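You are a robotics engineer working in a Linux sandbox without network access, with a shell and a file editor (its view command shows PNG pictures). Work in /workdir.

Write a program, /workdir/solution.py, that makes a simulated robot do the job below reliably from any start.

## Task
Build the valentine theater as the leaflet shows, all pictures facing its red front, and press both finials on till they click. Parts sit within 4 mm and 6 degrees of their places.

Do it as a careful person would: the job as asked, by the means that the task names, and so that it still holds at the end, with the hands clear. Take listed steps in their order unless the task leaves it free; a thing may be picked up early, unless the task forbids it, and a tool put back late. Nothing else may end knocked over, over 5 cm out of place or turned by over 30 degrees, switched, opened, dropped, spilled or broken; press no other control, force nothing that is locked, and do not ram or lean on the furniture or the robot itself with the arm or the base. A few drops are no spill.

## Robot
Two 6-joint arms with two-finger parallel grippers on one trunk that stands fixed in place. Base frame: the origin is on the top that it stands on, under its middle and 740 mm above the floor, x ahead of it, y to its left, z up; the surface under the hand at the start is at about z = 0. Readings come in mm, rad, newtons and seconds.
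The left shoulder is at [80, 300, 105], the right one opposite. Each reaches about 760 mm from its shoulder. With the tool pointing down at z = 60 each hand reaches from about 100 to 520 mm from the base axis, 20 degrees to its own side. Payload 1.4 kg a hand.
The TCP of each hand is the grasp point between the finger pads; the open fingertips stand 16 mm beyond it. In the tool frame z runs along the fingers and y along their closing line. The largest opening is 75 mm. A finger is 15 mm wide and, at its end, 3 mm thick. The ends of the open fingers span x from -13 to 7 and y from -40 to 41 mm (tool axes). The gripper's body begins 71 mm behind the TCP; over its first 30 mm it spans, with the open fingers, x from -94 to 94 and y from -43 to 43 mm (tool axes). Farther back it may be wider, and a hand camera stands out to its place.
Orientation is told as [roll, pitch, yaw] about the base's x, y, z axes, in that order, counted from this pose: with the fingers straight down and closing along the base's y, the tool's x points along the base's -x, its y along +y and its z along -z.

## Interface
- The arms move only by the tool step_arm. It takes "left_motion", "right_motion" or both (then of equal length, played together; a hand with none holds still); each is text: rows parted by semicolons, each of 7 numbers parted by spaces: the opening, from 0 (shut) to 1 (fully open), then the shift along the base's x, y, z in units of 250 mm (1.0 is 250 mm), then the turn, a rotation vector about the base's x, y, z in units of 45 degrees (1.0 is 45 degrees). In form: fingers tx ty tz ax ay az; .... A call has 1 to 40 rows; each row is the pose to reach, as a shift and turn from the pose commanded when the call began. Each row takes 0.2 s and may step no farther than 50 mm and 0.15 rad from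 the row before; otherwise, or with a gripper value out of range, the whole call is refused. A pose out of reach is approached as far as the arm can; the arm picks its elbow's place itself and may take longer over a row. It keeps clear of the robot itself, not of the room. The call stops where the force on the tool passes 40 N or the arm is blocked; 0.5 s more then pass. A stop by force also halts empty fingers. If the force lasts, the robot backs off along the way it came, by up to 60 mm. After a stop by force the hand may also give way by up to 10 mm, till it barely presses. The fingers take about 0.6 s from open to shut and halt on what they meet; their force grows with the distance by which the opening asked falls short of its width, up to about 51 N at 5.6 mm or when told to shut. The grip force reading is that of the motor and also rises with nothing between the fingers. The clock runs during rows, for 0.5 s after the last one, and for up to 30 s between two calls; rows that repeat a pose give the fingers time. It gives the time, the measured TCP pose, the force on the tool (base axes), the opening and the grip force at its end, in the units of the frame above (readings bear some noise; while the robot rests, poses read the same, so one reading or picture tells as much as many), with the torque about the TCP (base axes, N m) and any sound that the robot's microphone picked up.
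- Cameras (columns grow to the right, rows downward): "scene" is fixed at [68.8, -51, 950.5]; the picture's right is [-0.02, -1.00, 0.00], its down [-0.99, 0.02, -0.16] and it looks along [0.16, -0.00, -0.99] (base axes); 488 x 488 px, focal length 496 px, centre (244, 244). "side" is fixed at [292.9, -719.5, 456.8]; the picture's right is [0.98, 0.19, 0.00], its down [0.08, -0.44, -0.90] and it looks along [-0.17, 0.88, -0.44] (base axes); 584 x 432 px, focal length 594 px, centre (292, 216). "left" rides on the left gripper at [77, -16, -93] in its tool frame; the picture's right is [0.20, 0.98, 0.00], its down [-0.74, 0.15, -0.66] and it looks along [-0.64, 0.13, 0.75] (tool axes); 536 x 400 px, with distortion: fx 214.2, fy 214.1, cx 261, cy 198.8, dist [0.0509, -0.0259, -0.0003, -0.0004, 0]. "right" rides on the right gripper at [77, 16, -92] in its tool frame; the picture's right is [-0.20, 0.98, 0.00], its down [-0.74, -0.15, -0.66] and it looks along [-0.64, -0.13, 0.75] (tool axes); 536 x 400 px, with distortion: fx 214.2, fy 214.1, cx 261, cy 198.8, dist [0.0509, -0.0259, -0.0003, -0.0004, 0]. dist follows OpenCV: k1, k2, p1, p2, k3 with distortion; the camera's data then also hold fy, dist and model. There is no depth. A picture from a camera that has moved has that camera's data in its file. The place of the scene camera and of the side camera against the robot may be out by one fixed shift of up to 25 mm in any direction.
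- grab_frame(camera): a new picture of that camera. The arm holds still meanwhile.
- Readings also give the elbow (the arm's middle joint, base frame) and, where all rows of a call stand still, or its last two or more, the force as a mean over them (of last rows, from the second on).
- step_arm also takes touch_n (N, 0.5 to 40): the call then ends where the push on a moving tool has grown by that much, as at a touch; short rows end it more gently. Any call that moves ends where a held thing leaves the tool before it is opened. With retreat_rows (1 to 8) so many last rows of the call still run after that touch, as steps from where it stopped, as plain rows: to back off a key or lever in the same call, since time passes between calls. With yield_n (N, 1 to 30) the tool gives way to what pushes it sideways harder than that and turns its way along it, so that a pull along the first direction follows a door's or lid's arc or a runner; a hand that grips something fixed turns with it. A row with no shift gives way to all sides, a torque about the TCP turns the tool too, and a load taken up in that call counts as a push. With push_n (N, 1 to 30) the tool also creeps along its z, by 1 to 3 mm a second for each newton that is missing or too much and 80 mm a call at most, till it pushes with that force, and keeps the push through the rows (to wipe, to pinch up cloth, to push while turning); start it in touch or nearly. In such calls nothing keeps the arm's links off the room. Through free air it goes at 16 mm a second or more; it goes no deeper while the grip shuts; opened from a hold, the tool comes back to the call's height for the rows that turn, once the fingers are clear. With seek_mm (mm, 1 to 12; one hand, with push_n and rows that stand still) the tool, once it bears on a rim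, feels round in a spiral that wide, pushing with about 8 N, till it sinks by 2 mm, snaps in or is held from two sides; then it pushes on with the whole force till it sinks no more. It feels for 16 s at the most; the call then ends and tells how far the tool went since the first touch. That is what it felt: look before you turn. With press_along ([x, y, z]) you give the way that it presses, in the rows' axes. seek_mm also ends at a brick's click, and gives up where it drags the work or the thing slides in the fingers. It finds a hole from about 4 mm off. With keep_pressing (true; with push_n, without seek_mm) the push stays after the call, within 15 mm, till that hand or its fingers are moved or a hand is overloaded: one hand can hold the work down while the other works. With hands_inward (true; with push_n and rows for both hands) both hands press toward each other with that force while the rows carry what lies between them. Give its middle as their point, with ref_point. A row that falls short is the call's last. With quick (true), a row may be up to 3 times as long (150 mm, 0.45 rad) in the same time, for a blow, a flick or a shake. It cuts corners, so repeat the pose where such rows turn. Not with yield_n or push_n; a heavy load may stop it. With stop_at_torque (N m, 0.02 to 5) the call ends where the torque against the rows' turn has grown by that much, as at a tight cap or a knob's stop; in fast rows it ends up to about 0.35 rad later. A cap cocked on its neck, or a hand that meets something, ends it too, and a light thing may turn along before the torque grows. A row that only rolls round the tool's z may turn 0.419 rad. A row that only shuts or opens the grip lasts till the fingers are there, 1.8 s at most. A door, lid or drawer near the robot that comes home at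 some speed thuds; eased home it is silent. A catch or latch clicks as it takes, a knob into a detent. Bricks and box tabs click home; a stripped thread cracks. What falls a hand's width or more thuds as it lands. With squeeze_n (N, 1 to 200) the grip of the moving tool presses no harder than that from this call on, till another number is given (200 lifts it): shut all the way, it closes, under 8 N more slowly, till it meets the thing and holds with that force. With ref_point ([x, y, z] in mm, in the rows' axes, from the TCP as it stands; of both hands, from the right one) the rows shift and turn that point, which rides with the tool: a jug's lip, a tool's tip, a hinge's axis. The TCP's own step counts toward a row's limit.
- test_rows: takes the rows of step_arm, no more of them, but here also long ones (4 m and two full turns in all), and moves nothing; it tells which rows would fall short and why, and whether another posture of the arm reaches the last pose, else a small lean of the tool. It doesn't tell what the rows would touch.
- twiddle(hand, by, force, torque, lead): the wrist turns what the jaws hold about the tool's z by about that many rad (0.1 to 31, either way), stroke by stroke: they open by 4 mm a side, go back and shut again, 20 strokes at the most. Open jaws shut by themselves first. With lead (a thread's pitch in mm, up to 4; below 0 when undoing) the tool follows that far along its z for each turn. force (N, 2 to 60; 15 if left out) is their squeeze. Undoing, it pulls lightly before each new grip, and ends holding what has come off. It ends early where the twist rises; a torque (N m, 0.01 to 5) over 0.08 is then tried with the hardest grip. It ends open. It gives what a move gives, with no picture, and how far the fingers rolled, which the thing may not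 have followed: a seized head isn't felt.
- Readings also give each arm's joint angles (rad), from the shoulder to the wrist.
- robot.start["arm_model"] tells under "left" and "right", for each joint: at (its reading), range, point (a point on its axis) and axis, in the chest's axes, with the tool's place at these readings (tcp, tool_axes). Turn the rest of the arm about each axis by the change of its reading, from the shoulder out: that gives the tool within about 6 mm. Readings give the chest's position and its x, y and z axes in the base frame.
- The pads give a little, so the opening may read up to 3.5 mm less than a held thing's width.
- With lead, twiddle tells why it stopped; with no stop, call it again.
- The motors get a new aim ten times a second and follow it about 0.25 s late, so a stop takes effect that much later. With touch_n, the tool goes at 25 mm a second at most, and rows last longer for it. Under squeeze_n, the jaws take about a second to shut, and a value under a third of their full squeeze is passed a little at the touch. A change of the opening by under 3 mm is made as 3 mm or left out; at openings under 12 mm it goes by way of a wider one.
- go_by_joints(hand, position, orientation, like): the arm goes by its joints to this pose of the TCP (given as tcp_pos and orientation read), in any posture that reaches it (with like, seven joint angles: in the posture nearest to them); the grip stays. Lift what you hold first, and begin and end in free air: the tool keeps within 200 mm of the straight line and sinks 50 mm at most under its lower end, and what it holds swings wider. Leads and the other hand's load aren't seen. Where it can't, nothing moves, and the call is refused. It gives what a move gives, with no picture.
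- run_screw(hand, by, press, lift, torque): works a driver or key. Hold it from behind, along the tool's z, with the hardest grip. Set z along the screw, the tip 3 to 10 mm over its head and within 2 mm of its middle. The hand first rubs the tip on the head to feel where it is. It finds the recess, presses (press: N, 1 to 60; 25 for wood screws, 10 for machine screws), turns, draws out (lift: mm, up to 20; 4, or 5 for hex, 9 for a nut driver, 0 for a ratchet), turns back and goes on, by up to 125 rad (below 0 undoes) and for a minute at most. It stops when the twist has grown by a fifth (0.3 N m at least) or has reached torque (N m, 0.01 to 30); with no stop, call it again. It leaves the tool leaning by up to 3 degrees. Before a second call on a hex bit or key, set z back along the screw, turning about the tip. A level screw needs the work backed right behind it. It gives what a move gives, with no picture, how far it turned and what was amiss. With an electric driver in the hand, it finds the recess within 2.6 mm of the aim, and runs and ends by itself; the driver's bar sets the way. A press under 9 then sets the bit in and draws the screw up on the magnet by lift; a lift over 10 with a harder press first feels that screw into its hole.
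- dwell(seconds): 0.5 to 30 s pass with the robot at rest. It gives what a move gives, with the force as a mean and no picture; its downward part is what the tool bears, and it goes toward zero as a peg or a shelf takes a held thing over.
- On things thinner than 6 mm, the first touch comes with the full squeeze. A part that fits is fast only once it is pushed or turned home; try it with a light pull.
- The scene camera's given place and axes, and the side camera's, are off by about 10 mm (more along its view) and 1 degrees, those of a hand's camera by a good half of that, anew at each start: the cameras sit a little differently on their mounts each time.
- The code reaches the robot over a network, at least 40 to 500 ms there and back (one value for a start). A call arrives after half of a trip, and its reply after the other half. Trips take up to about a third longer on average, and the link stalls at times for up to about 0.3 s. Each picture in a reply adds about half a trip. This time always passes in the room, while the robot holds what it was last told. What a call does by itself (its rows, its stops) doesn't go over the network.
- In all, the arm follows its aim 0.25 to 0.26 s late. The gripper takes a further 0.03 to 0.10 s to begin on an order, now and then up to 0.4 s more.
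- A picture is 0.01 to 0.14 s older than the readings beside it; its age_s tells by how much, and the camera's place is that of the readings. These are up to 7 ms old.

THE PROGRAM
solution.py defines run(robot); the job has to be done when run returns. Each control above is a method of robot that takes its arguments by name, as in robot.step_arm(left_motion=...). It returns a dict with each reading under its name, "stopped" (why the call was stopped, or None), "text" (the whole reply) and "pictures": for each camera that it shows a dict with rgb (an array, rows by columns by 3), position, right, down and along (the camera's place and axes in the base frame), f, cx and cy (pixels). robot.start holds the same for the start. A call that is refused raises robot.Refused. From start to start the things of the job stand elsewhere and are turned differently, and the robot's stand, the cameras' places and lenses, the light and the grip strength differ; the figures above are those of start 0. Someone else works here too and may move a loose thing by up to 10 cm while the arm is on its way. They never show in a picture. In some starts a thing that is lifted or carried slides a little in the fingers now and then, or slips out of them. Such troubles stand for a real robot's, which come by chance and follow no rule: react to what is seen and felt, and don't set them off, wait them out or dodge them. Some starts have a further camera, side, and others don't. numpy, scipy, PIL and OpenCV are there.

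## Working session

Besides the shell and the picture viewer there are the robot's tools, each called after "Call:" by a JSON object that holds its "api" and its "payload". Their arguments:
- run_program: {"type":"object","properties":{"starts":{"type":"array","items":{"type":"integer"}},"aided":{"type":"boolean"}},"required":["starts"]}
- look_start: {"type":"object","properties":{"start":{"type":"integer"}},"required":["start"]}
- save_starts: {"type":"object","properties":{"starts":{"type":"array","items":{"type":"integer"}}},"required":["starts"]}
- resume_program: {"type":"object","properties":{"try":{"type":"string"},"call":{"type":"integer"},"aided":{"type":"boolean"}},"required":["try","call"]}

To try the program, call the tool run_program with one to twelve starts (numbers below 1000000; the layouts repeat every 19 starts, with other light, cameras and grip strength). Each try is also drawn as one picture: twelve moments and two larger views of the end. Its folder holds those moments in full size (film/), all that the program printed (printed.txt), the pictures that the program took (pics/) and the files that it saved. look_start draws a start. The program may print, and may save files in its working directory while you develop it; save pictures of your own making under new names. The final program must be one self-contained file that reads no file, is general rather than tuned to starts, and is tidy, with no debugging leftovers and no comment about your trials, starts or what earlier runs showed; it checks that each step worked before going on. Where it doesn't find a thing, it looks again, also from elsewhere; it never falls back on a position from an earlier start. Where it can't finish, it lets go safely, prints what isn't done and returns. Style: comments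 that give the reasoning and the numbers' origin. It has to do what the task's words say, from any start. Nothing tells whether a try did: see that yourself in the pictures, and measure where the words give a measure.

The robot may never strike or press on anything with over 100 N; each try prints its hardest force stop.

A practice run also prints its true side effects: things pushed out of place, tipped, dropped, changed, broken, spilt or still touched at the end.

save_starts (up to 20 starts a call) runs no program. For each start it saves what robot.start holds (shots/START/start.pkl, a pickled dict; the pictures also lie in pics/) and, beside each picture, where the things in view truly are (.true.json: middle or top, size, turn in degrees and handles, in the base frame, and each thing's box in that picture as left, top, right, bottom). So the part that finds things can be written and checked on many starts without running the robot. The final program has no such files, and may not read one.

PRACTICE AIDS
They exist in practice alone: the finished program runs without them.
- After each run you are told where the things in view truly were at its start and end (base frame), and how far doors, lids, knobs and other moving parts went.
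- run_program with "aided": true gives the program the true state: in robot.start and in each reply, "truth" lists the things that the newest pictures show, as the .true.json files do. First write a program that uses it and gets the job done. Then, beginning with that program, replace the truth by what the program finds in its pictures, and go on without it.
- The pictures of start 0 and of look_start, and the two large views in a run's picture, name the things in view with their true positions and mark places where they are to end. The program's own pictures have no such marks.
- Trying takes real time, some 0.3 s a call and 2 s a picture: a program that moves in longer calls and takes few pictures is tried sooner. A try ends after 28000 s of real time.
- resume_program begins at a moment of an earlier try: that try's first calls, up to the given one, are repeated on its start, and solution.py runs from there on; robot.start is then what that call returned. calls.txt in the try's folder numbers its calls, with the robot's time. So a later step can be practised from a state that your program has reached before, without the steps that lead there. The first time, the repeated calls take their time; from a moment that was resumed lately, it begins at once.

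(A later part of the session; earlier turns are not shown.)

```bash
cd /workdir && cat src/e_*.py src/f_*.py
```

```text
# ---------------------------------------------------------------- what is known, and how well

SLACK = spread(0.6, 0.13)  # what the model of an arm's errors leaves unexplained in a new posture


class Belief:
    """A Kalman filter.  Each entry has six degrees of freedom, and is a pose or a list of six numbers:
    a thing's or a fixed camera's pose (a held part's in the tool frame), and for each hand its base, the
    offsets of its joints, its camera's mount and its slack (a twist of the tool)."""

    def __init__(self):
        self.value, self.span, self.cov = {}, {}, np.zeros((0, 0))
        self.holder = {}  # part -> the hand that it rides with
        self.angles, self.opening, self.play = {}, {}, dict(left=0.0, right=0.0)
        self.rng = np.random.default_rng(0)

    def set(self, name, value, cov):
        """Starts an entry afresh, unrelated to the others."""
        if name not in self.span:
            self.span[name] = slice(len(self.cov), len(self.cov) + 6)
            self.cov = np.pad(self.cov, (0, 6))
        s = self.span[name]
        self.value[name] = np.array(value, float)
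        self.cov[s, :] = self.cov[:, s] = 0
        self.cov[s, s] = cov

    def loosen(self, names, cov):
        """These things may have moved as one, by a twist with this spread: a held part about the pads, others
        about the first one's origin."""
        pivot = PADS if names[0] in self.holder else self.value[names[0]][:3, 3]
        G = np.zeros((len(self.cov), 6))
        for name in names:
            G[self.span[name]] = carry(self.value[name][:3, 3] - pivot)
        self.cov = self.cov + G @ cov @ G.T

    def strain(self, hand):
        """A push bends the arm beyond its motors, which the readings don't show."""
        self.cov[self.span[hand + ' slack'], self.span[hand + ' slack']] += SLACK

    def changed(self, values, change):
        return {name: (nudge if v.ndim == 2 else np.add)(v, change[self.span[name]]) for name, v in values.items()}

    def read_arm(self, hand, angles, opening):
        """Takes a hand's new readings.  Its slack is kept over a short way and forgotten over a long one."""
        step = angles - self.angles.get(hand, angles)
        self.angles[hand], self.opening[hand] = angles, opening
        self.play[hand] = float(np.clip(self.play[hand] - 0.5 * step[0], -0.0013, 0.0013))  # the first joint's backlash
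        if hand + ' slack' in self.span:
            kept, s = math.exp(-norm(step) / 0.35), self.span[hand + ' slack']
            self.value[hand + ' slack'] *= kept
            self.cov[s, :] *= kept
            self.cov[:, s] *= kept
            self.cov[s, s] += (1 - kept ** 2) * SLACK

    def error(self, hand, angles):
        """By how much the true angles exceed the read ones."""
        return self.value[hand + ' joints'] + Links(self.value[hand + ' base'], angles).sag() + np.eye(6)[0] * self.play[hand]

    def links(self, hand):
        return Links(self.value[hand + ' base'], self.angles[hand] + self.error(hand, self.angles[hand]))

    def tool(self, hand):
        return nudge(self.links(hand).tool(), self.value[hand + ' slack'])

    def angles_for(self, hand, T):
        """The angles that the motors read when the tool truly is at T."""
        q = solve(self.value[hand + ' base'], T)
        return q - self.error(hand, q - self.value[hand + ' joints'])

    def rider(self, name):
        """The hand that a part or a camera rides with, if any."""
        return self.holder.get(name) or next((hand for hand in SIDE if name == hand + ' camera'), None)

    def pose(self, name):
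        hand = self.rider(name)
        return self.tool(hand) @ self.value[name] if hand else self.value[name]

    def tool_rows(self, hand):
        """How the state twists the tool."""
        rows, links = np.zeros((6, len(self.cov))), self.links(hand)
        rows[:, self.span[hand + ' base']] = carry(links.tcp - self.value[hand + ' base'][:3, 3])
        rows[:, self.span[hand + ' joints']] = links.jacobian()
        rows[:, self.span[hand + ' slack']] = np.eye(6)
        return rows

    def rows(self, name):
        """How the state twists a thing or a camera."""
        rows, hand = np.zeros((6, len(self.cov))), self.rider(name)
        R = self.tool(hand)[:3, :3] if hand else np.eye(3)
        rows[:, self.span[name]] = both(R)
        return rows + carry(R @ self.value[name][:3, 3]) @ self.tool_rows(hand) if hand else rows

    def doubt(self, name):
        rows = self.rows(name)
        return rows @ self.cov @ rows.T

    def put(self, part, T, cov):
        """The part now stands by itself at T."""
        self.holder.pop(part, None)
        self.set(part, T, cov)

    def forget(self, part):
        self.holder.pop(part, None)
        self.value.pop(part, None)

    def things(self):
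        return [name for name in SHAPES if name in self.value]

    def bodies(self, camera):
        """All that this camera may see: name -> (solids, pose)."""
        bodies = {name: (SHAPES[name].solids, self.pose(name)) for name in self.things()}
        for hand in SIDE:
            if hand + ' base' in self.value:
                links, tool = self.links(hand), self.tool(hand)
                for side in (-1, 1):
                    bodies[f'{hand} finger {side}'] = (FINGERS[side], tool @ shift(0, side * self.opening[hand] / 2, 0))
                bodies[hand + ' palm'] = (PALM if camera == hand + ' camera' else PALM + STALK, tool)
                for link, start in (('upper', links.shoulder), ('fore', links.elbow), ('last', links.wrist)):
                    bodies[f'{hand} {link}'] = (LINK_SOLIDS[link], pose(getattr(links, link), start))
        return bodies

    def edges(self, view, names):
        """The named things' edges in a view, and how the state moves each of their points."""
        view.T = self.pose(view.name)
        bodies = self.bodies(view.name)
        E = Edges(view, bodies, names)
        J = -E.moves(view.T[:3, 3]) @ self.rows(view.name)
        for name in set(E.body):
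            if name in self.span:
                moves = E.moves(bodies[name][1][:3, 3])[E.body == name] @ self.rows(name)
            else:  # a finger
                hand = name.split()[0]
                moves = E.moves(self.tool(hand)[:3, 3])[E.body == name] @ self.tool_rows(hand)
            J[E.body == name] += moves
        # A point is good to 0.45 px; the points of one edge share 0.2 px and 0.12 mm of bias besides.
        E.weight = 1 / (0.45 ** 2 + np.bincount(E.line)[E.line] * (0.2 ** 2 + (0.12 * view.f[0] / E.z) ** 2))
        return E, J

    @staticmethod
    def refine(sets, change, mean, cov, widths):
        """Gauss-Newton from change on, under the prior (mean, cov).  sets: edges, their rows, the points to use."""
        for width in widths:
            H, pull = np.zeros(cov.shape), np.zeros(len(cov))
            for E, J, used in sets:
                offset, merit = E.pick(J @ change, width)
                weighted = J.T * (merit * E.weight * used)
                H, pull = H + weighted @ J, pull + weighted @ (offset - J @ mean)
            after = np.linalg.solve(np.eye(len(cov)) + cov @ H, cov)
            change = mean + after @ pull
        return change, (after + after.T) / 2

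    def catch(self, views, names, unsure):
        """A first, wide-reaching fit: in each view the camera by the things that are known well, then the
        unsure things by themselves.  Gives the change of state and leaves the filter as it was."""
        before, cov, total = self.value, self.cov, np.zeros(len(self.cov))
        for view in views:
            E, J = self.edges(view, names)
            doubt = np.sqrt(((J @ cov) * J).sum(1))
            if len(doubt) < 8 or np.percentile(doubt, 98) < 1.0:
                continue
            E.match(np.clip(3 * np.percentile(doubt, 98), 5, 45))
            change = np.zeros(len(cov))
            for used in (~np.isin(E.body, unsure), np.isin(E.body, unsure)):
                i = np.flatnonzero(used)
                if len(i) < 8:
                    continue
                guess = change
                if np.percentile(((J[i] @ cov) * J[i]).sum(1), 90) > 1:
                    guess = change + E.search(i, J[i], J[i] @ change, cov, self.rng)
                guess, after = self.refine([(E, J, used)], guess, change, cov, (1.5, 1.0))
                if E.pick(J @ guess, 1.5)[1][i].mean() > 0.3:
                    change, cov = guess, 0.97 * after + 0.03 * cov * (np.abs(J @ guess).max() > 8)
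            total += change
            self.value = self.changed(before, total)
        self.value = before
        return total

    def see(self, views, unsure=(), names=None):
        """Learns from pictures that were taken with nothing moving.  Gives, for each thing and each camera, how
        well its edges were met (0 to 1; a right fit has over 0.5) and how many points told so."""
        names = names or self.things()
        before, total = self.value, self.catch(views, names, unsure)
        for _ in range(4):
            self.value = self.changed(before, total)
            sets = [(E, J) for E, J in (self.edges(view, names) for view in views) if len(J)]
            for E, J in sets:
                E.match(3)
            change, cov = self.refine([(E, J, 1) for E, J in sets], 0 * total, -total, self.cov, (1.6, 1.2, 0.9, 0.8))
            total = total + change
            if all(np.percentile(np.abs(J @ change), 97) < 0.8 for E, J in sets):
                break
        self.value, self.cov = self.changed(before, total), cov
        merits = {name: [] for name in [*names, *[view.name for view in views]]}
        for E, J in sets:
            merit = E.pick(J @ change, 1.0)[1]
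            merits[E.view.name] += list(merit)
            for name in set(E.body):
                merits[name] += list(merit[E.body == name])
        return {name: (float(np.mean(m)) if m else 0.0, len(m)) for name, m in merits.items()}



# ---------------------------------------------------------------- keeping clear

REACH = np.array([400, 400, 350, 220, 170, 100])  # about how many mm of the hand a radian of each joint moves


def hand_balls(hand, opening):
    """Balls (x, y, z, radius) that cover a hand, in its tool frame."""
    finger = np.c_[FINGER_CLOUD + (0, opening / 2, 0), np.zeros(len(FINGER_CLOUD))]
    return np.r_[finger, finger * (1, -1, 1, 1), PALM_BALLS, [(80, -16 * SIDE[hand], -110, 27)]]


def hand_boxes(hand, opening):
    """Boxes that cover a hand, in its tool frame."""
    cuts = (15.5, 5, -5, -14, -23, -32, -42, -52, -62)
    back, outer = (np.interp(-np.array(cuts[1:]), -FINGER[:, 0], FINGER[:, k]) for k in (1, 4))
    y = -16 * SIDE[hand]
    return [((x, 7), (-w - opening / 2, w + opening / 2), (z1, z0)) for x, w, z0, z1 in zip(back, outer, cuts, cuts[1:])] + [
        ((-95, 8), (-48, 48), (-92, -59)), ((-95, -10), (-33, 33), (-205, -92)), ((-10, 60), (-25, 25), (-136, -104)),
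        ((56, 104), (y - 24, y + 24), (-134, -86))]


class Blocks:
    """A set of boxes, each given as (pose, ranges)."""

    def __init__(self, boxes):
        ranges = np.array([ranges for _, ranges in boxes], float)
        self.axes = np.concatenate([T[:3, :3] for T, _ in boxes], 1).astype(np.float32)
        self.middles = (np.array([T[:3, 3] @ T[:3, :3] for T, _ in boxes]) + ranges.mean(2)).ravel().astype(np.float32)
        self.halves = (np.diff(ranges).ravel() / 2).astype(np.float32)

    def distance(self, points):
        """From each point to the nearest box."""
        out = np.maximum(np.abs(points.reshape(-1, 3).astype(np.float32) @ self.axes - self.middles) - self.halves, 0) ** 2
        return np.sqrt((out[:, 0::3] + out[:, 1::3] + out[:, 2::3]).min(1)).reshape(points.shape[:-1])


class Space:
    """The room that one arm has, with this opening and with the load (points in the tool frame) in its hand.
    Things named in without are left out, and so is the other arm if it is named there."""

    def __init__(self, belief, hand, opening, load=None, without=(), more=()):
        self.belief, self.hand, self.base = belief, hand, belief.value[hand + ' base']
        self.balls = hand_balls(hand, opening)
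        if load is not None:
            self.balls = np.r_[self.balls, np.c_[load, np.zeros(len(load))]]
        other = OTHER[hand]
        boxes = [(belief.pose(name), ranges) for name in belief.things() for ranges in SHAPES[name].boxes
                 if name not in without and belief.holder.get(name) != hand]
        boxes += [belief.mast, (belief.value[other + ' base'], ((-65, 65), (-65, 65), (-105, 50))), *more]
        if other not in without:
            links = belief.links(other)
            boxes += [(belief.tool(other), ranges) for ranges in hand_boxes(other, belief.opening[other])]
            boxes += [(pose(getattr(links, link), start), LINK_BOXES[link])
                      for link, start in (('upper', links.shoulder), ('fore', links.elbow), ('last', links.wrist))]
        self.blocks = Blocks(boxes)
        self.own = Blocks([(np.eye(4), LINK_BOXES['upper'])]), Blocks([(self.base, ((-65, 65), (-65, 65), (-105, 50)))])

    def clearance(self, Q):
        """The least distance to anything, for each row of true joint angles."""
        L = Links(self.base, np.atleast_2d(Q))
        hand = L.tcp[:, None] + self.balls[:, :3] @ L.R.transpose(0, 2, 1)
        arm = np.stack([L.knuckle, L.knuckle - 55 * L.last[..., 0], (L.shoulder + L.elbow) / 2]
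                       + [L.elbow + (L.wrist - L.elbow) * share for share in (0, 0.25, 0.5, 0.75, 1)], 1)
        near = np.minimum.reduce([self.blocks.distance(hand), self.own[1].distance(hand),
                                  self.own[0].distance((hand - L.shoulder[:, None]) @ L.upper)])
        return np.minimum((near - self.balls[:, 3]).min(1), self.blocks.distance(arm).min(1) - 48)

    def rating(self, tools):
        """How well the arm can take these tool poses: the least leeway of its joints, and the least clearance."""
        Q = np.array([solve(self.base, T) for T in tools])
        free = min(leeway(q - self.belief.value[self.hand + ' joints']) for q in Q)
        return free, float(self.clearance(Q).min()) if free > 0 else 0.0

    def route(self, start, goal, margin):
        """Joint angles (as read) to go through from start to goal, or None.  Two trees grow toward each other.
        Near either end, where the hand is among things, it is enough not to come closer than it is there."""
        offset = self.belief.error(self.hand, goal) / 2 + self.belief.error(self.hand, start) / 2
        ends, rng = np.array([start, goal]), self.belief.rng
        least = 0.75 * self.clearance(ends + offset)

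        def free(a, b):
            """How far from a to b the way is clear, as a share."""
            shares = np.linspace(0, 1, 2 + int(norm((b - a) * REACH) / 9))[1:]
            for k in range(0, len(shares), 12):
                Q = a + (b - a) * shares[k:k + 12, None]
                needed = np.minimum(margin, (least + 0.1 * np.linalg.norm((Q[:, None] - ends) * REACH, axis=2)).min(1))
                bad = np.flatnonzero(self.clearance(Q + offset) < needed)
                if len(bad):
                    return max(0, k + bad[0] - 1) / len(shares)
            return 1.0

        def grow(tree, toward):
            nearest = min(tree, key=lambda way: norm((way[-1] - toward) * REACH))
            share = free(nearest[-1], toward)
            if share > 0:
                tree.append(nearest + [nearest[-1] + (toward - nearest[-1]) * share])
            return share

        trees = [[start]], [[goal]]
        way = [start, goal] if free(start, goal) == 1 else None
        for k in range(0 if way else 600):
            first, second = trees[k % 2], trees[1 - k % 2]
            near = first[rng.integers(len(first))][-1]
            if k % 3 == 0:  # upward is where there most often is room
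                toward = solve(self.base, nudge(Links(self.base, near).tool(), np.r_[rng.normal((0, 0, 90), 40), rng.normal(0, 0.15, 3)]))
            else:
                toward = near + (second[0][0] - near) * rng.uniform(0, 0.6) + rng.normal(size=6) * rng.uniform(0.05, 0.5)
            if grow(first, np.clip(toward, LIMITS[:, 0] + 0.04, LIMITS[:, 1] - 0.04)) > 0 and grow(second, first[-1][-1]) == 1:
                way = trees[0][-1] + trees[1][-1][-2::-1]
                break
        if way is None:
            return None
        short = [way.pop(0)]
        while way:
            k = next(k for k in range(len(way) - 1, -1, -1) if k == 0 or free(short[-1], way[k]) == 1)
            short, way = short + [way[k]], way[k + 1:]
        return short
```

```bash
cd /workdir && cat src/g_*.py src/h_*.py src/i_*.py src/j_*.py
```

```text
# ---------------------------------------------------------------- moving and looking

class Trouble(Exception):
    """A step didn't work."""


class Dropped(Trouble):
    """A part has left the fingers."""


ROW = np.r_[[250.0] * 3, [45 * DEG] * 3]  # the units of step_arm's rows
OPEN = 75.0


class Hands:
    """Moves the hands to true poses in the board's frame, and keeps the belief up to date."""

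    def __init__(self, robot, belief):
        self.robot, self.belief = robot, belief
        self.reading, self.reply = {}, None
        self.note(robot.start)
        self.aim = dict(self.reading)  # what the next call's rows count from, in the terms of the readings
        self.grip = dict(left=OPEN, right=OPEN)
        self.lenses = {hand: View(hand + ' camera', robot.start['pictures'][hand]) for hand in SIDE}

    def note(self, reply):
        self.reply = reply
        for hand in SIDE:
            R = Rotation.from_euler('xyz', reply[hand + '_orientation']).as_matrix() @ DOWN
            self.reading[hand] = pose(R, reply[hand + '_tcp_pos'])
            self.belief.read_arm(hand, solve(FIRST_JOINT[hand], self.reading[hand]), reply[hand + '_gripper_width'])

    def play(self, hand, aims, **options):
        """Commands these poses, one a row."""
        for k in range(0, len(aims), 40):
            rows = [(self.grip[hand] / OPEN, *gap(T, self.aim[hand]) / ROW) for T in aims[k:k + 40]]
            text = '; '.join(' '.join(f'{v:.5f}' for v in row) for row in rows)
            self.note(self.robot.step_arm(**{hand + '_motion': text}, **options))
            self.aim[hand] = aims[k:k + 40][-1]
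            if self.reply['stopped'] or any('out of reach' in key for key in self.reply):
                self.aim[hand] = self.reading[hand]
                raise Trouble(f'the {hand} hand was stopped: {self.reply["stopped"] or "out of reach"}')

    def glide(self, hand, aims):
        """Plays aims in free air.  The arm comes to rest a little off its aim, about half of it by chance;
        counting the next rows from nearer to where it is makes up for the other half."""
        self.play(hand, aims)
        self.aim[hand] = nudge(self.aim[hand], 0.6 * gap(self.reading[hand], self.aim[hand]))

    def as_read(self, hand, T, give=0.0):
        """What the readings say when the tool truly is at T.  With give (a push in N times the joints' give):
        where they would have to be aimed for the tool to press straight down there."""
        q = self.belief.angles_for(hand, nudge(T, -self.belief.value[hand + ' slack']))
        return Links(FIRST_JOINT[hand], q - give * Links(FIRST_JOINT[hand], q).jacobian()[2] / 1000).tool()

    def line(self, hand, tools, step=6.0):
        """Aims along straight lines from the present aim through these true poses, about step mm a row."""
        aims = [self.aim[hand]]
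        for T in tools:
            start = aims[-1]
            twist = gap(self.as_read(hand, T), start)
            count = 1 + int(max(norm(twist[:3]), 300 * norm(twist[3:])) / step)
            aims += [nudge(start, twist * (k + 1) / count) for k in range(count)]
        return aims[1:]

    def slide(self, hand, *tools, step=6.0):
        """Goes straight through free air."""
        self.glide(hand, self.line(hand, tools, step))

    def settle(self, hand, T, mm=0.4, degrees=0.3, tries=4):
        """Works the tool to T against the joints' friction."""
        for _ in range(tries):
            off = gap(T, self.belief.tool(hand))
            if norm(off[:3]) < mm and norm(off[3:]) < degrees * DEG:
                break
            self.slide(hand, T)

    def space(self, hand, **more):
        """The room for this hand as it is now, with what it holds."""
        held = [apply(self.belief.value[part], SHAPES[part].cloud) for part, holder in self.belief.holder.items() if holder == hand]
        return Space(self.belief, hand, max(self.belief.opening[hand], self.grip[hand]), held[0] if held else None, **more)

    def way(self, hand, T, margin=16.0, **more):
        return self.space(hand, **more).route(self.belief.angles[hand], self.belief.angles_for(hand, T), margin)

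    def travel(self, hand, T, **more):
        """Goes round whatever is in the way."""
        way = self.way(hand, T, **more) or self.way(hand, T, **dict(more, margin=8.0))
        if way is None:
            raise Trouble(f'no free way for the {hand} hand')
        aims = []
        for a, b in zip(way, way[1:]):
            # Each stretch starts and ends slowly, so that the arm, which trails its aim, cuts no corner.
            L = Links(FIRST_JOINT[hand], np.linspace(a, b, 21))
            length = max(np.linalg.norm(np.diff(L.tcp, axis=0), axis=1).max() / 42, np.linalg.norm(np.diff(L.R, axis=0), axis=(1, 2)).max() / 0.185)
            count = int(20 * length * math.pi / 2) + 2
            aims += [Links(FIRST_JOINT[hand], a + (b - a) * (1 - math.cos(math.pi * (k + 1) / count)) / 2).tool() for k in range(count)]
        self.glide(hand, aims)

    def lift(self, hand):
        """The upward force on the tool (N)."""
        return self.reply[hand + '_ft_force'][2]

    def fingers(self, hand, opening, **options):
        self.grip[hand] = opening
        self.play(hand, [self.aim[hand]] * 3, **options)
        return self.belief.opening[hand]

    def view(self, camera):
        picture = self.robot.grab_frame(camera=camera)['pictures'][camera]
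        return View(camera + ' camera', picture)

# ---------------------------------------------------------------- finding the kit

def packed():
    """Where the kit's board holds each thing, with the doubt of that.  The holders leave the cards room to
    lean, and the walls room to shift; the roof and the finials are loose, and are searched for."""
    upright = spread((1.5, 1.5, 0.2), (0.3, 1.0, 0.5))
    kit = dict(board=(np.eye(4), spread(0, 0)), room=(np.eye(4), spread(0, 0)), leaflet=(LEAFLET, spread(0, 0)),
               stage=(np.eye(4), spread((1, 1, 0.1), (0.03, 0.03, 0.3))),
               wall_a=(shift(72, 150, BOARD_TOP), spread((1.5, 0.8, 0.2), (0.5, 0.2, 0.5))),
               wall_b=(shift(72, 230, BOARD_TOP), spread((1.5, 0.8, 0.2), (0.5, 0.2, 0.5))),
               cat=(shift(-100, -187.1, BOARD_TOP), upright), heart=(shift(-100, -262, BOARD_TOP), upright))
    for colour, x in RACK.items():
        kit[colour] = pose(ry(-1.5), (x, -195, BOARD_TOP)), spread((0.6, 1.5, 0.2), (0.2, 2.0, 0.3))
    return kit


def find_board(belief, start):
    """Lays the kit's model over the scene camera's first picture.  The stage's red front (33 x 164) tells
    roughly where it is; of several red patches the one is taken at which the rest of the kit fits, too."""
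    view = View('scene camera', start['pictures']['scene'])
    told, best = view.T, None
    for front in red_plates(view, STAGE_TOP, (33, 164), (40, 620), (-480, 480), 4):
        view.T = told
        for name, (T, cov) in packed().items():
            belief.set(name, T, cov)
        board = front @ shift(69, 0, 0)
        # Tilting this camera about the board changes its picture little, shifting it much.
        T = inv(board) @ told
        belief.set('scene camera', T, carry(T[:3, 3]) @ spread((5, 5, 20), (1.2, 1.2, 2.5)) @ carry(T[:3, 3]).T)
        fit = belief.see([view], names=['board', 'stage', 'wall_a', 'wall_b', *CARDS])['scene camera']
        if best is None or fit[0] > best[0]:
            best = fit[0], dict(belief.value), belief.cov.copy()
        if fit[0] > 0.45:
            break
    if best is None or best[0] < 0.25:
        raise Trouble('the theater kit is not in sight')
    _, belief.value, belief.cov = best
    # The camera's told tilt is off by about a degree, which is worse than knowing that the table is level.
    T = belief.value['scene camera']
    R = rz(heading(T @ inv(told)))
    origin = pose(R, (*(T[:3, 3] - R @ told[:3, 3])[:2], 0))
    foot, head = apply(origin, (-50, 0, 0)), T[:3, 3]
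    up = (head - foot) / norm(head - foot)
    belief.mast = pose(rot(np.cross((0, 0, 1), up)), foot), ((-50, 50), (-50, 50), (0, norm(head - foot)))
    # The figures below are the means and spreads of the arms' errors, as fitted to many camera poses.
    for hand in SIDE:
        belief.set(hand + ' base', origin @ FIRST_JOINT[hand] @ pose(rot((0, -0.02, 0)), (0, 0, -1.6)),
                   spread((16, 16, 2), (0.25, 0.3, 1.3)))
        belief.set(hand + ' joints', (0, 0.008, -0.004, 0, 0, 0.014), np.diag(np.array([0.001, 0.007, 0.007, 0.033, 0.02, 0.016]) ** 2))
        belief.set(hand + ' slack', np.zeros(6), SLACK)
        tool = pose(Rotation.from_euler('xyz', start[hand + '_orientation']).as_matrix() @ DOWN, start[hand + '_tcp_pos'])
        mount = inv(tool) @ View(hand, start['pictures'][hand]).T
        belief.set(hand + ' camera', shift(-3, 0, 4) @ mount, spread(7, 0.9))
    return origin

class Eyes:
    """Chooses where to look from, and looks."""

    def __init__(self, hands):
        self.hands, self.belief = hands, hands.belief

    def look(self, *cameras):
        return [self.hands.view(camera) for camera in cameras]

    def follow(self, views, *moves):
        """Learns from views in which things may have moved; a move is their names and its likely size (about the
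        pads, for a held part).  One fit keeps all near where it was, and one for each move reaches that wide.
        Edges mislead where they are few, so a wide fit has to be clearly better.  Gives the fit of each thing."""
        belief, trials = self.belief, []
        for names, doubt in moves:
            belief.loosen(names, 0.05 ** 2 * doubt)
        for names, doubt in moves:
            trials.append((names, copy.deepcopy(belief)))
            trials[-1][1].loosen(names, doubt)
        near = best = belief.see(views, moves[0][0])
        lead = 6  # in well-met edge points; a wrong fit has a merit of about 0.25
        for names, wide in trials:
            fits = wide.see(views, names)
            gain = sum((fits[name][0] - 0.29) * fits[name][1] - (near[name][0] - 0.25) * near[name][1] for name in names)
            if gain > lead:
                say('WIDE', names[0], round(gain), np.round(near[names[0]], 2), np.round(fits[names[0]], 2), tw(gap(wide.pose(names[0]), belief.pose(names[0]))))
                lead, best, belief.value, belief.cov = gain, fits, wide.value, wide.cov
        return best

    def vantages(self, hand, target, distances, margin, count, more=()):
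        """Tool poses from which the hand's camera has the target before it, clear of the fingers, each at the
        first of these distances at which there is room."""
        belief, rng, found = self.belief, self.belief.rng, []
        space, eye = self.hands.space(hand, more=more), belief.value[hand + ' camera'][:3, 3]
        x, y = (target - belief.value[hand + ' base'][:3, 3])[:2]
        for _ in range(600):
            R = rz(math.atan2(y, x) / DEG + rng.normal(0, 40)) @ ry(rng.uniform(-80, 15)) @ rx(rng.normal(0, 15)) @ DOWN
            sight = R @ (rng.uniform(-0.8, -0.15), rng.normal(0, 0.3), 1)
            for distance in distances:
                T = pose(R, target - sight / norm(sight) * distance - R @ eye)
                free, clear = space.rating([T])
                if free > 0.12 and clear > margin:
                    found.append(T)
                    break
            if len(found) == count:
                break
        return found

    def doubt_after(self, hand, T, names, rows):
        """The variance that would be left in rows(belief) after a look from the tool pose T."""
        trial = copy.deepcopy(self.belief)
        trial.read_arm(hand, trial.angles_for(hand, T), trial.opening[hand])
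        E, J = trial.edges(self.hands.lenses[hand], names)
        cov = np.linalg.solve(np.eye(len(trial.cov)) + trial.cov @ (J.T * (0.6 * E.weight)) @ J, trial.cov)
        return float(np.trace(rows(trial) @ cov @ rows(trial).T))

    def watch(self, hand, target, names, rows, more=()):
        """Takes the hand to where its camera tells most about rows(belief).  Tells whether there is such a place."""
        places = self.vantages(hand, np.array(target, float), range(120, 330, 25), 22, 20, more)
        for T in sorted(places, key=lambda T: self.doubt_after(hand, T, names, rows))[:3]:
            if self.hands.way(hand, T):
                self.hands.travel(hand, T)
                return True
        return False

    def rise(self, hand):
        """From the start, where the fingers may hang between the walls, straight up; the arm gets no higher
        than 170 mm unless it also tilts the tool."""
        hands, start = self.hands, self.hands.reading[hand]
        aims = [pose(ry(-np.interp(z, (150, 170, 300), (0, 10, 45))) @ start[:3, :3], (*start[:2, 3], z))
                for z in np.linspace(start[2, 3], 300, 16)[1:]]
        hands.play(hand, aims)

    def calibrate(self, hand):
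        """Learns the camera's mount from the fingers' outlines, and the arm's errors from views of the kit."""
        belief, fingers, good = self.belief, [f'{hand} finger {side}' for side in (-1, 1)], 0
        for attempt in range(9):
            # Until a first view has fitted, the arm's place is unsure by some 20 mm, so it keeps far off.
            target = np.array((0, SIDE[hand] * (0, -70, 90, -20)[good], 30.0))
            places = self.vantages(hand, target, (210, 260, 310) if good else (280, 320, 360), 30 if good else 60, 12)
            steep = [T for T in places if T[2, 2] < -0.85] or places
            places = places if good > 1 else steep  # with the fingers before the light board
            places.sort(key=lambda T: -norm(belief.angles_for(hand, T) - belief.angles[hand]) * (good > 0))
            place = next((T for T in places if self.hands.way(hand, T)), None)
            if place is None:
                continue
            self.hands.grip[hand] = (OPEN, 25, 50, OPEN)[good]
            self.hands.travel(hand, place, margin=25 if good else 50)
            view, before = self.hands.view(hand), (belief.value, belief.cov.copy())
            met = belief.see([view], names=fingers)[view.name][0], belief.see([view])[view.name][0]
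            if min(met) > 0.42:
                good += 1
            else:
                belief.value, belief.cov = before
            if good == 4:
                return
        if good < 2:
            raise Trouble(f"the {hand} hand's camera doesn't make out the kit")

# ---------------------------------------------------------------- how to hold each part

class Grasp:
    """A way to hold a part: the tool's pose in the part's frame, what lies between the pads, and how wide the
    fingers go on and off it.  The spot comes to lie past the TCP by deep; the pads' middle is at 5 mm."""

    def __init__(self, closing, tilt, spot, width, opening, cost=0.0, squeeze=200, deep=5, frame=np.eye(3)):
        R = frame @ rz(closing) @ ry(-tilt) @ DOWN  # at closing 0 the fingers shut along y and lean toward +x
        self.T = pose(R, np.array(spot) - deep * R[:, 2])
        self.spot, self.width, self.opening, self.cost, self.squeeze = spot, width, opening, cost, squeeze


def grasps(part):
    """The arms get a tool no higher than 170 mm unless it is tilted, so most grasps are.  Plates are held by
    their faces, near the top, the tool tilted in their plane."""
    along_x, along_y = (90, -90), (0, 180)
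    if part.startswith('wall'):
        return [Grasp(c, tilt, (x, 0, 106), 13, 34, abs(x) / 100 + abs(tilt - 40) / 200) for c in along_y for tilt in range(10, 80, 10)
                for x in (-20, 0, 20)]
    if part in CARDS:
        return [Grasp(c, tilt, (0, y, 98), 3, 15, abs(y) / 100) for c in along_x for tilt in range(20, 75, 5) for y in range(-45, 46, 15)]
    if part == 'roof':
        return ([Grasp(c, tilt, (0, y, 20), 18, 42, abs(y) / 100) for c in along_x for tilt in range(10, 60, 6) for y in (-18, 0, 18)]
                + [Grasp(c, tilt, (0, 0, 20), 60, OPEN, 0.4) for c in along_y for tilt in range(10, 60, 6)])
    if part == 'heart':
        return [Grasp(c, tilt, (0, y, z), 3, 20, 0.1 * (y != 0) + abs(tilt - 40) / 300) for c in along_x for tilt in range(15, 95, 10)
                for y, z in ((0, 43), (-15, 46), (15, 46))]
    if part == 'cat':
        # In its slot it stands too near the roof for a finger behind it, so it has to be held by its edges there.
        return ([Grasp(c, tilt, (0, 0, z), 22, 42, squeeze=25) for c in along_y for tilt in range(35, 80, 5) for z in (49.5, 68)]
                + [Grasp(c, tilt, (0, 0, 64), 3, 18) for c in along_x for tilt in range(-10, 70, 10)])
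    # Held at the fingers' ends, or these would meet the board beside a finial that lies.
    # End to end, a lying one can only be moved.
    return ([Grasp(c, tilt, (0, 0, BALL_Z), 20, 36, abs(abs(tilt) - 35) / 200, deep=9) for c in range(0, 360, 15)
             for tilt in (*range(25, 130, 10), *(range(-115, -40, 10) if c == 180 else ()))]
            + [Grasp(c, tilt, (0, 0, 17), 34, 50, 0.3, deep=9, frame=ry(-84.4)) for c in along_x for tilt in range(-15, 46, 15)])


def from_above(T):
    """The tool's poses on its way down to T, and up from it."""
    return [shift(0, 0, z) @ T for z in (26, 13, 0)]


def withdrawal(T):
    """The tool's poses on its way off a seated part."""
    return [shift(0, 0, 24 * share) @ T @ shift(0, 0, -20 * share) for share in (0, 0.3, 0.6, 1)]


def lying(degrees):
    """A finial on its side, its ball toward this heading and its middle over the origin."""
    return pose(rz(degrees) @ ry(84.4), (0, 0, BOARD_TOP + 9.6)) @ shift(0, 0, -17)


class Planner:
    """Chooses hands and grasps so that a part gets to its place, which it enters from above."""

    def __init__(self, belief, part, place):
        self.belief, self.part, self.grasps = belief, part, grasps(part)
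        self.spaces, self.known = {}, {}
        self.seats, self.rise = place.poses(), place.rise

    def grade(self, hand, grasp, tools, top):
        """From 0 (won't do) to 2 (joints and fingers have all the room that they need); top need only be reached."""
        key = (hand, grasp.opening, len(tools), *np.round(top.ravel(), 1))  # a round part's seats and grasps repeat
            if key[:2] not in self.spaces:
                self.spaces[key[:2]] = Space(self.belief, hand, grasp.opening, without=(self.part, OTHER[hand]))
            space = self.spaces[key[:2]]
            high = leeway(solve(space.base, top) - self.belief.value[hand + ' joints'])
            free, clear = space.rating(tools) if high > 0 else (0, 0)
            self.known[key] = (min(free / 0.3, high / 0.3, 1) + min(clear / 8, 1)) * (free > 0 and clear > 2)

    def best_seat(self, hand, grasp):
        """The grade of the seat that this hand reaches best with this grasp, and its number."""
        grades = [self.grade(hand, grasp, withdrawal(seat @ grasp.T), shift(0, 0, self.rise) @ seat @ grasp.T) for seat in self.seats]
        return max(grades), int(np.argmax(grades))

    def best(self, P, grades):
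        """The best (worth, hand, grasp) for reaching the part at P, among grasps that have these other grades."""
        plans = [(0, None, None)]
        for hand in SIDE:
            for k in np.flatnonzero(grades[hand]):
                grasp, tools = self.grasps[k], from_above(P @ self.grasps[k].T)
                pair = self.grade(hand, grasp, tools, tools[0]), grades[hand][k]
                if pair[0] > 0:
                    plans.append((1 + min(pair) + 0.2 * max(pair) - grasp.cost, hand, grasp))
        return max(plans, key=lambda plan: plan[0])

    def rests(self):
        """Other places where the part could be put down for a while."""
        belief, rng, now = self.belief, self.belief.rng, self.belief.pose(self.part)
        others = Blocks([(belief.pose(name), ranges) for name in belief.things() if name not in ('room', 'board', self.part)
                         for ranges in SHAPES[name].boxes] + [(np.eye(4), ranges) for ranges in SHAPES['board'].boxes[1:]])
        if self.part in ('cat', 'heart'):
            yield from (shift(x, y, BOARD_TOP) for x in RACK.values() for y in (-150, -240))
        for _ in range(3000 * self.part.startswith(('wall', 'finial', 'roof'))):
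            turn = rng.uniform(0, 360)
            P = shift(*rng.uniform((-150, -290), (150, 290)), 0) @ (lying(turn) if 'finial' in self.part else pose(rz(turn), (0, 0, BOARD_TOP)))
            cloud = apply(P, SHAPES[self.part].cloud)
            if (np.abs(cloud[:, :2]) < (152, 292)).all() and others.distance(cloud).min() > 14 and norm(P[:2, 3] - now[:2, 3]) < 330:
                yield P

    def plan(self):
        """The hand and grasp to pick the part up with, and where to put it down and take it anew if no grasp
        serves both where it is and at its seat."""
        now = self.belief.pose(self.part)
        seating = {hand: np.array([self.best_seat(hand, grasp)[0] for grasp in self.grasps]) for hand in SIDE}
        worth, hand, grasp = self.best(now, seating)
        if worth > 0:
            return hand, grasp, None
        tools = [from_above(now @ grasp.T) for grasp in self.grasps]
        picking = {hand: np.array([self.grade(hand, g, way, way[0]) for g, way in zip(self.grasps, tools)]) for hand in SIDE}
        best = (0,)
        for rest in itertools.islice(self.rests(), 150):
            first = self.best(rest, picking)
            if first[0] > best[0]:
                best = max(best, (min(first[0], self.best(rest, seating)[0]), *first[1:], rest), key=lambda plan: plan[0])
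        if best[0] == 0:
            raise Trouble(f'no hand can bring the {self.part} to its place')
        return best[1:]
```

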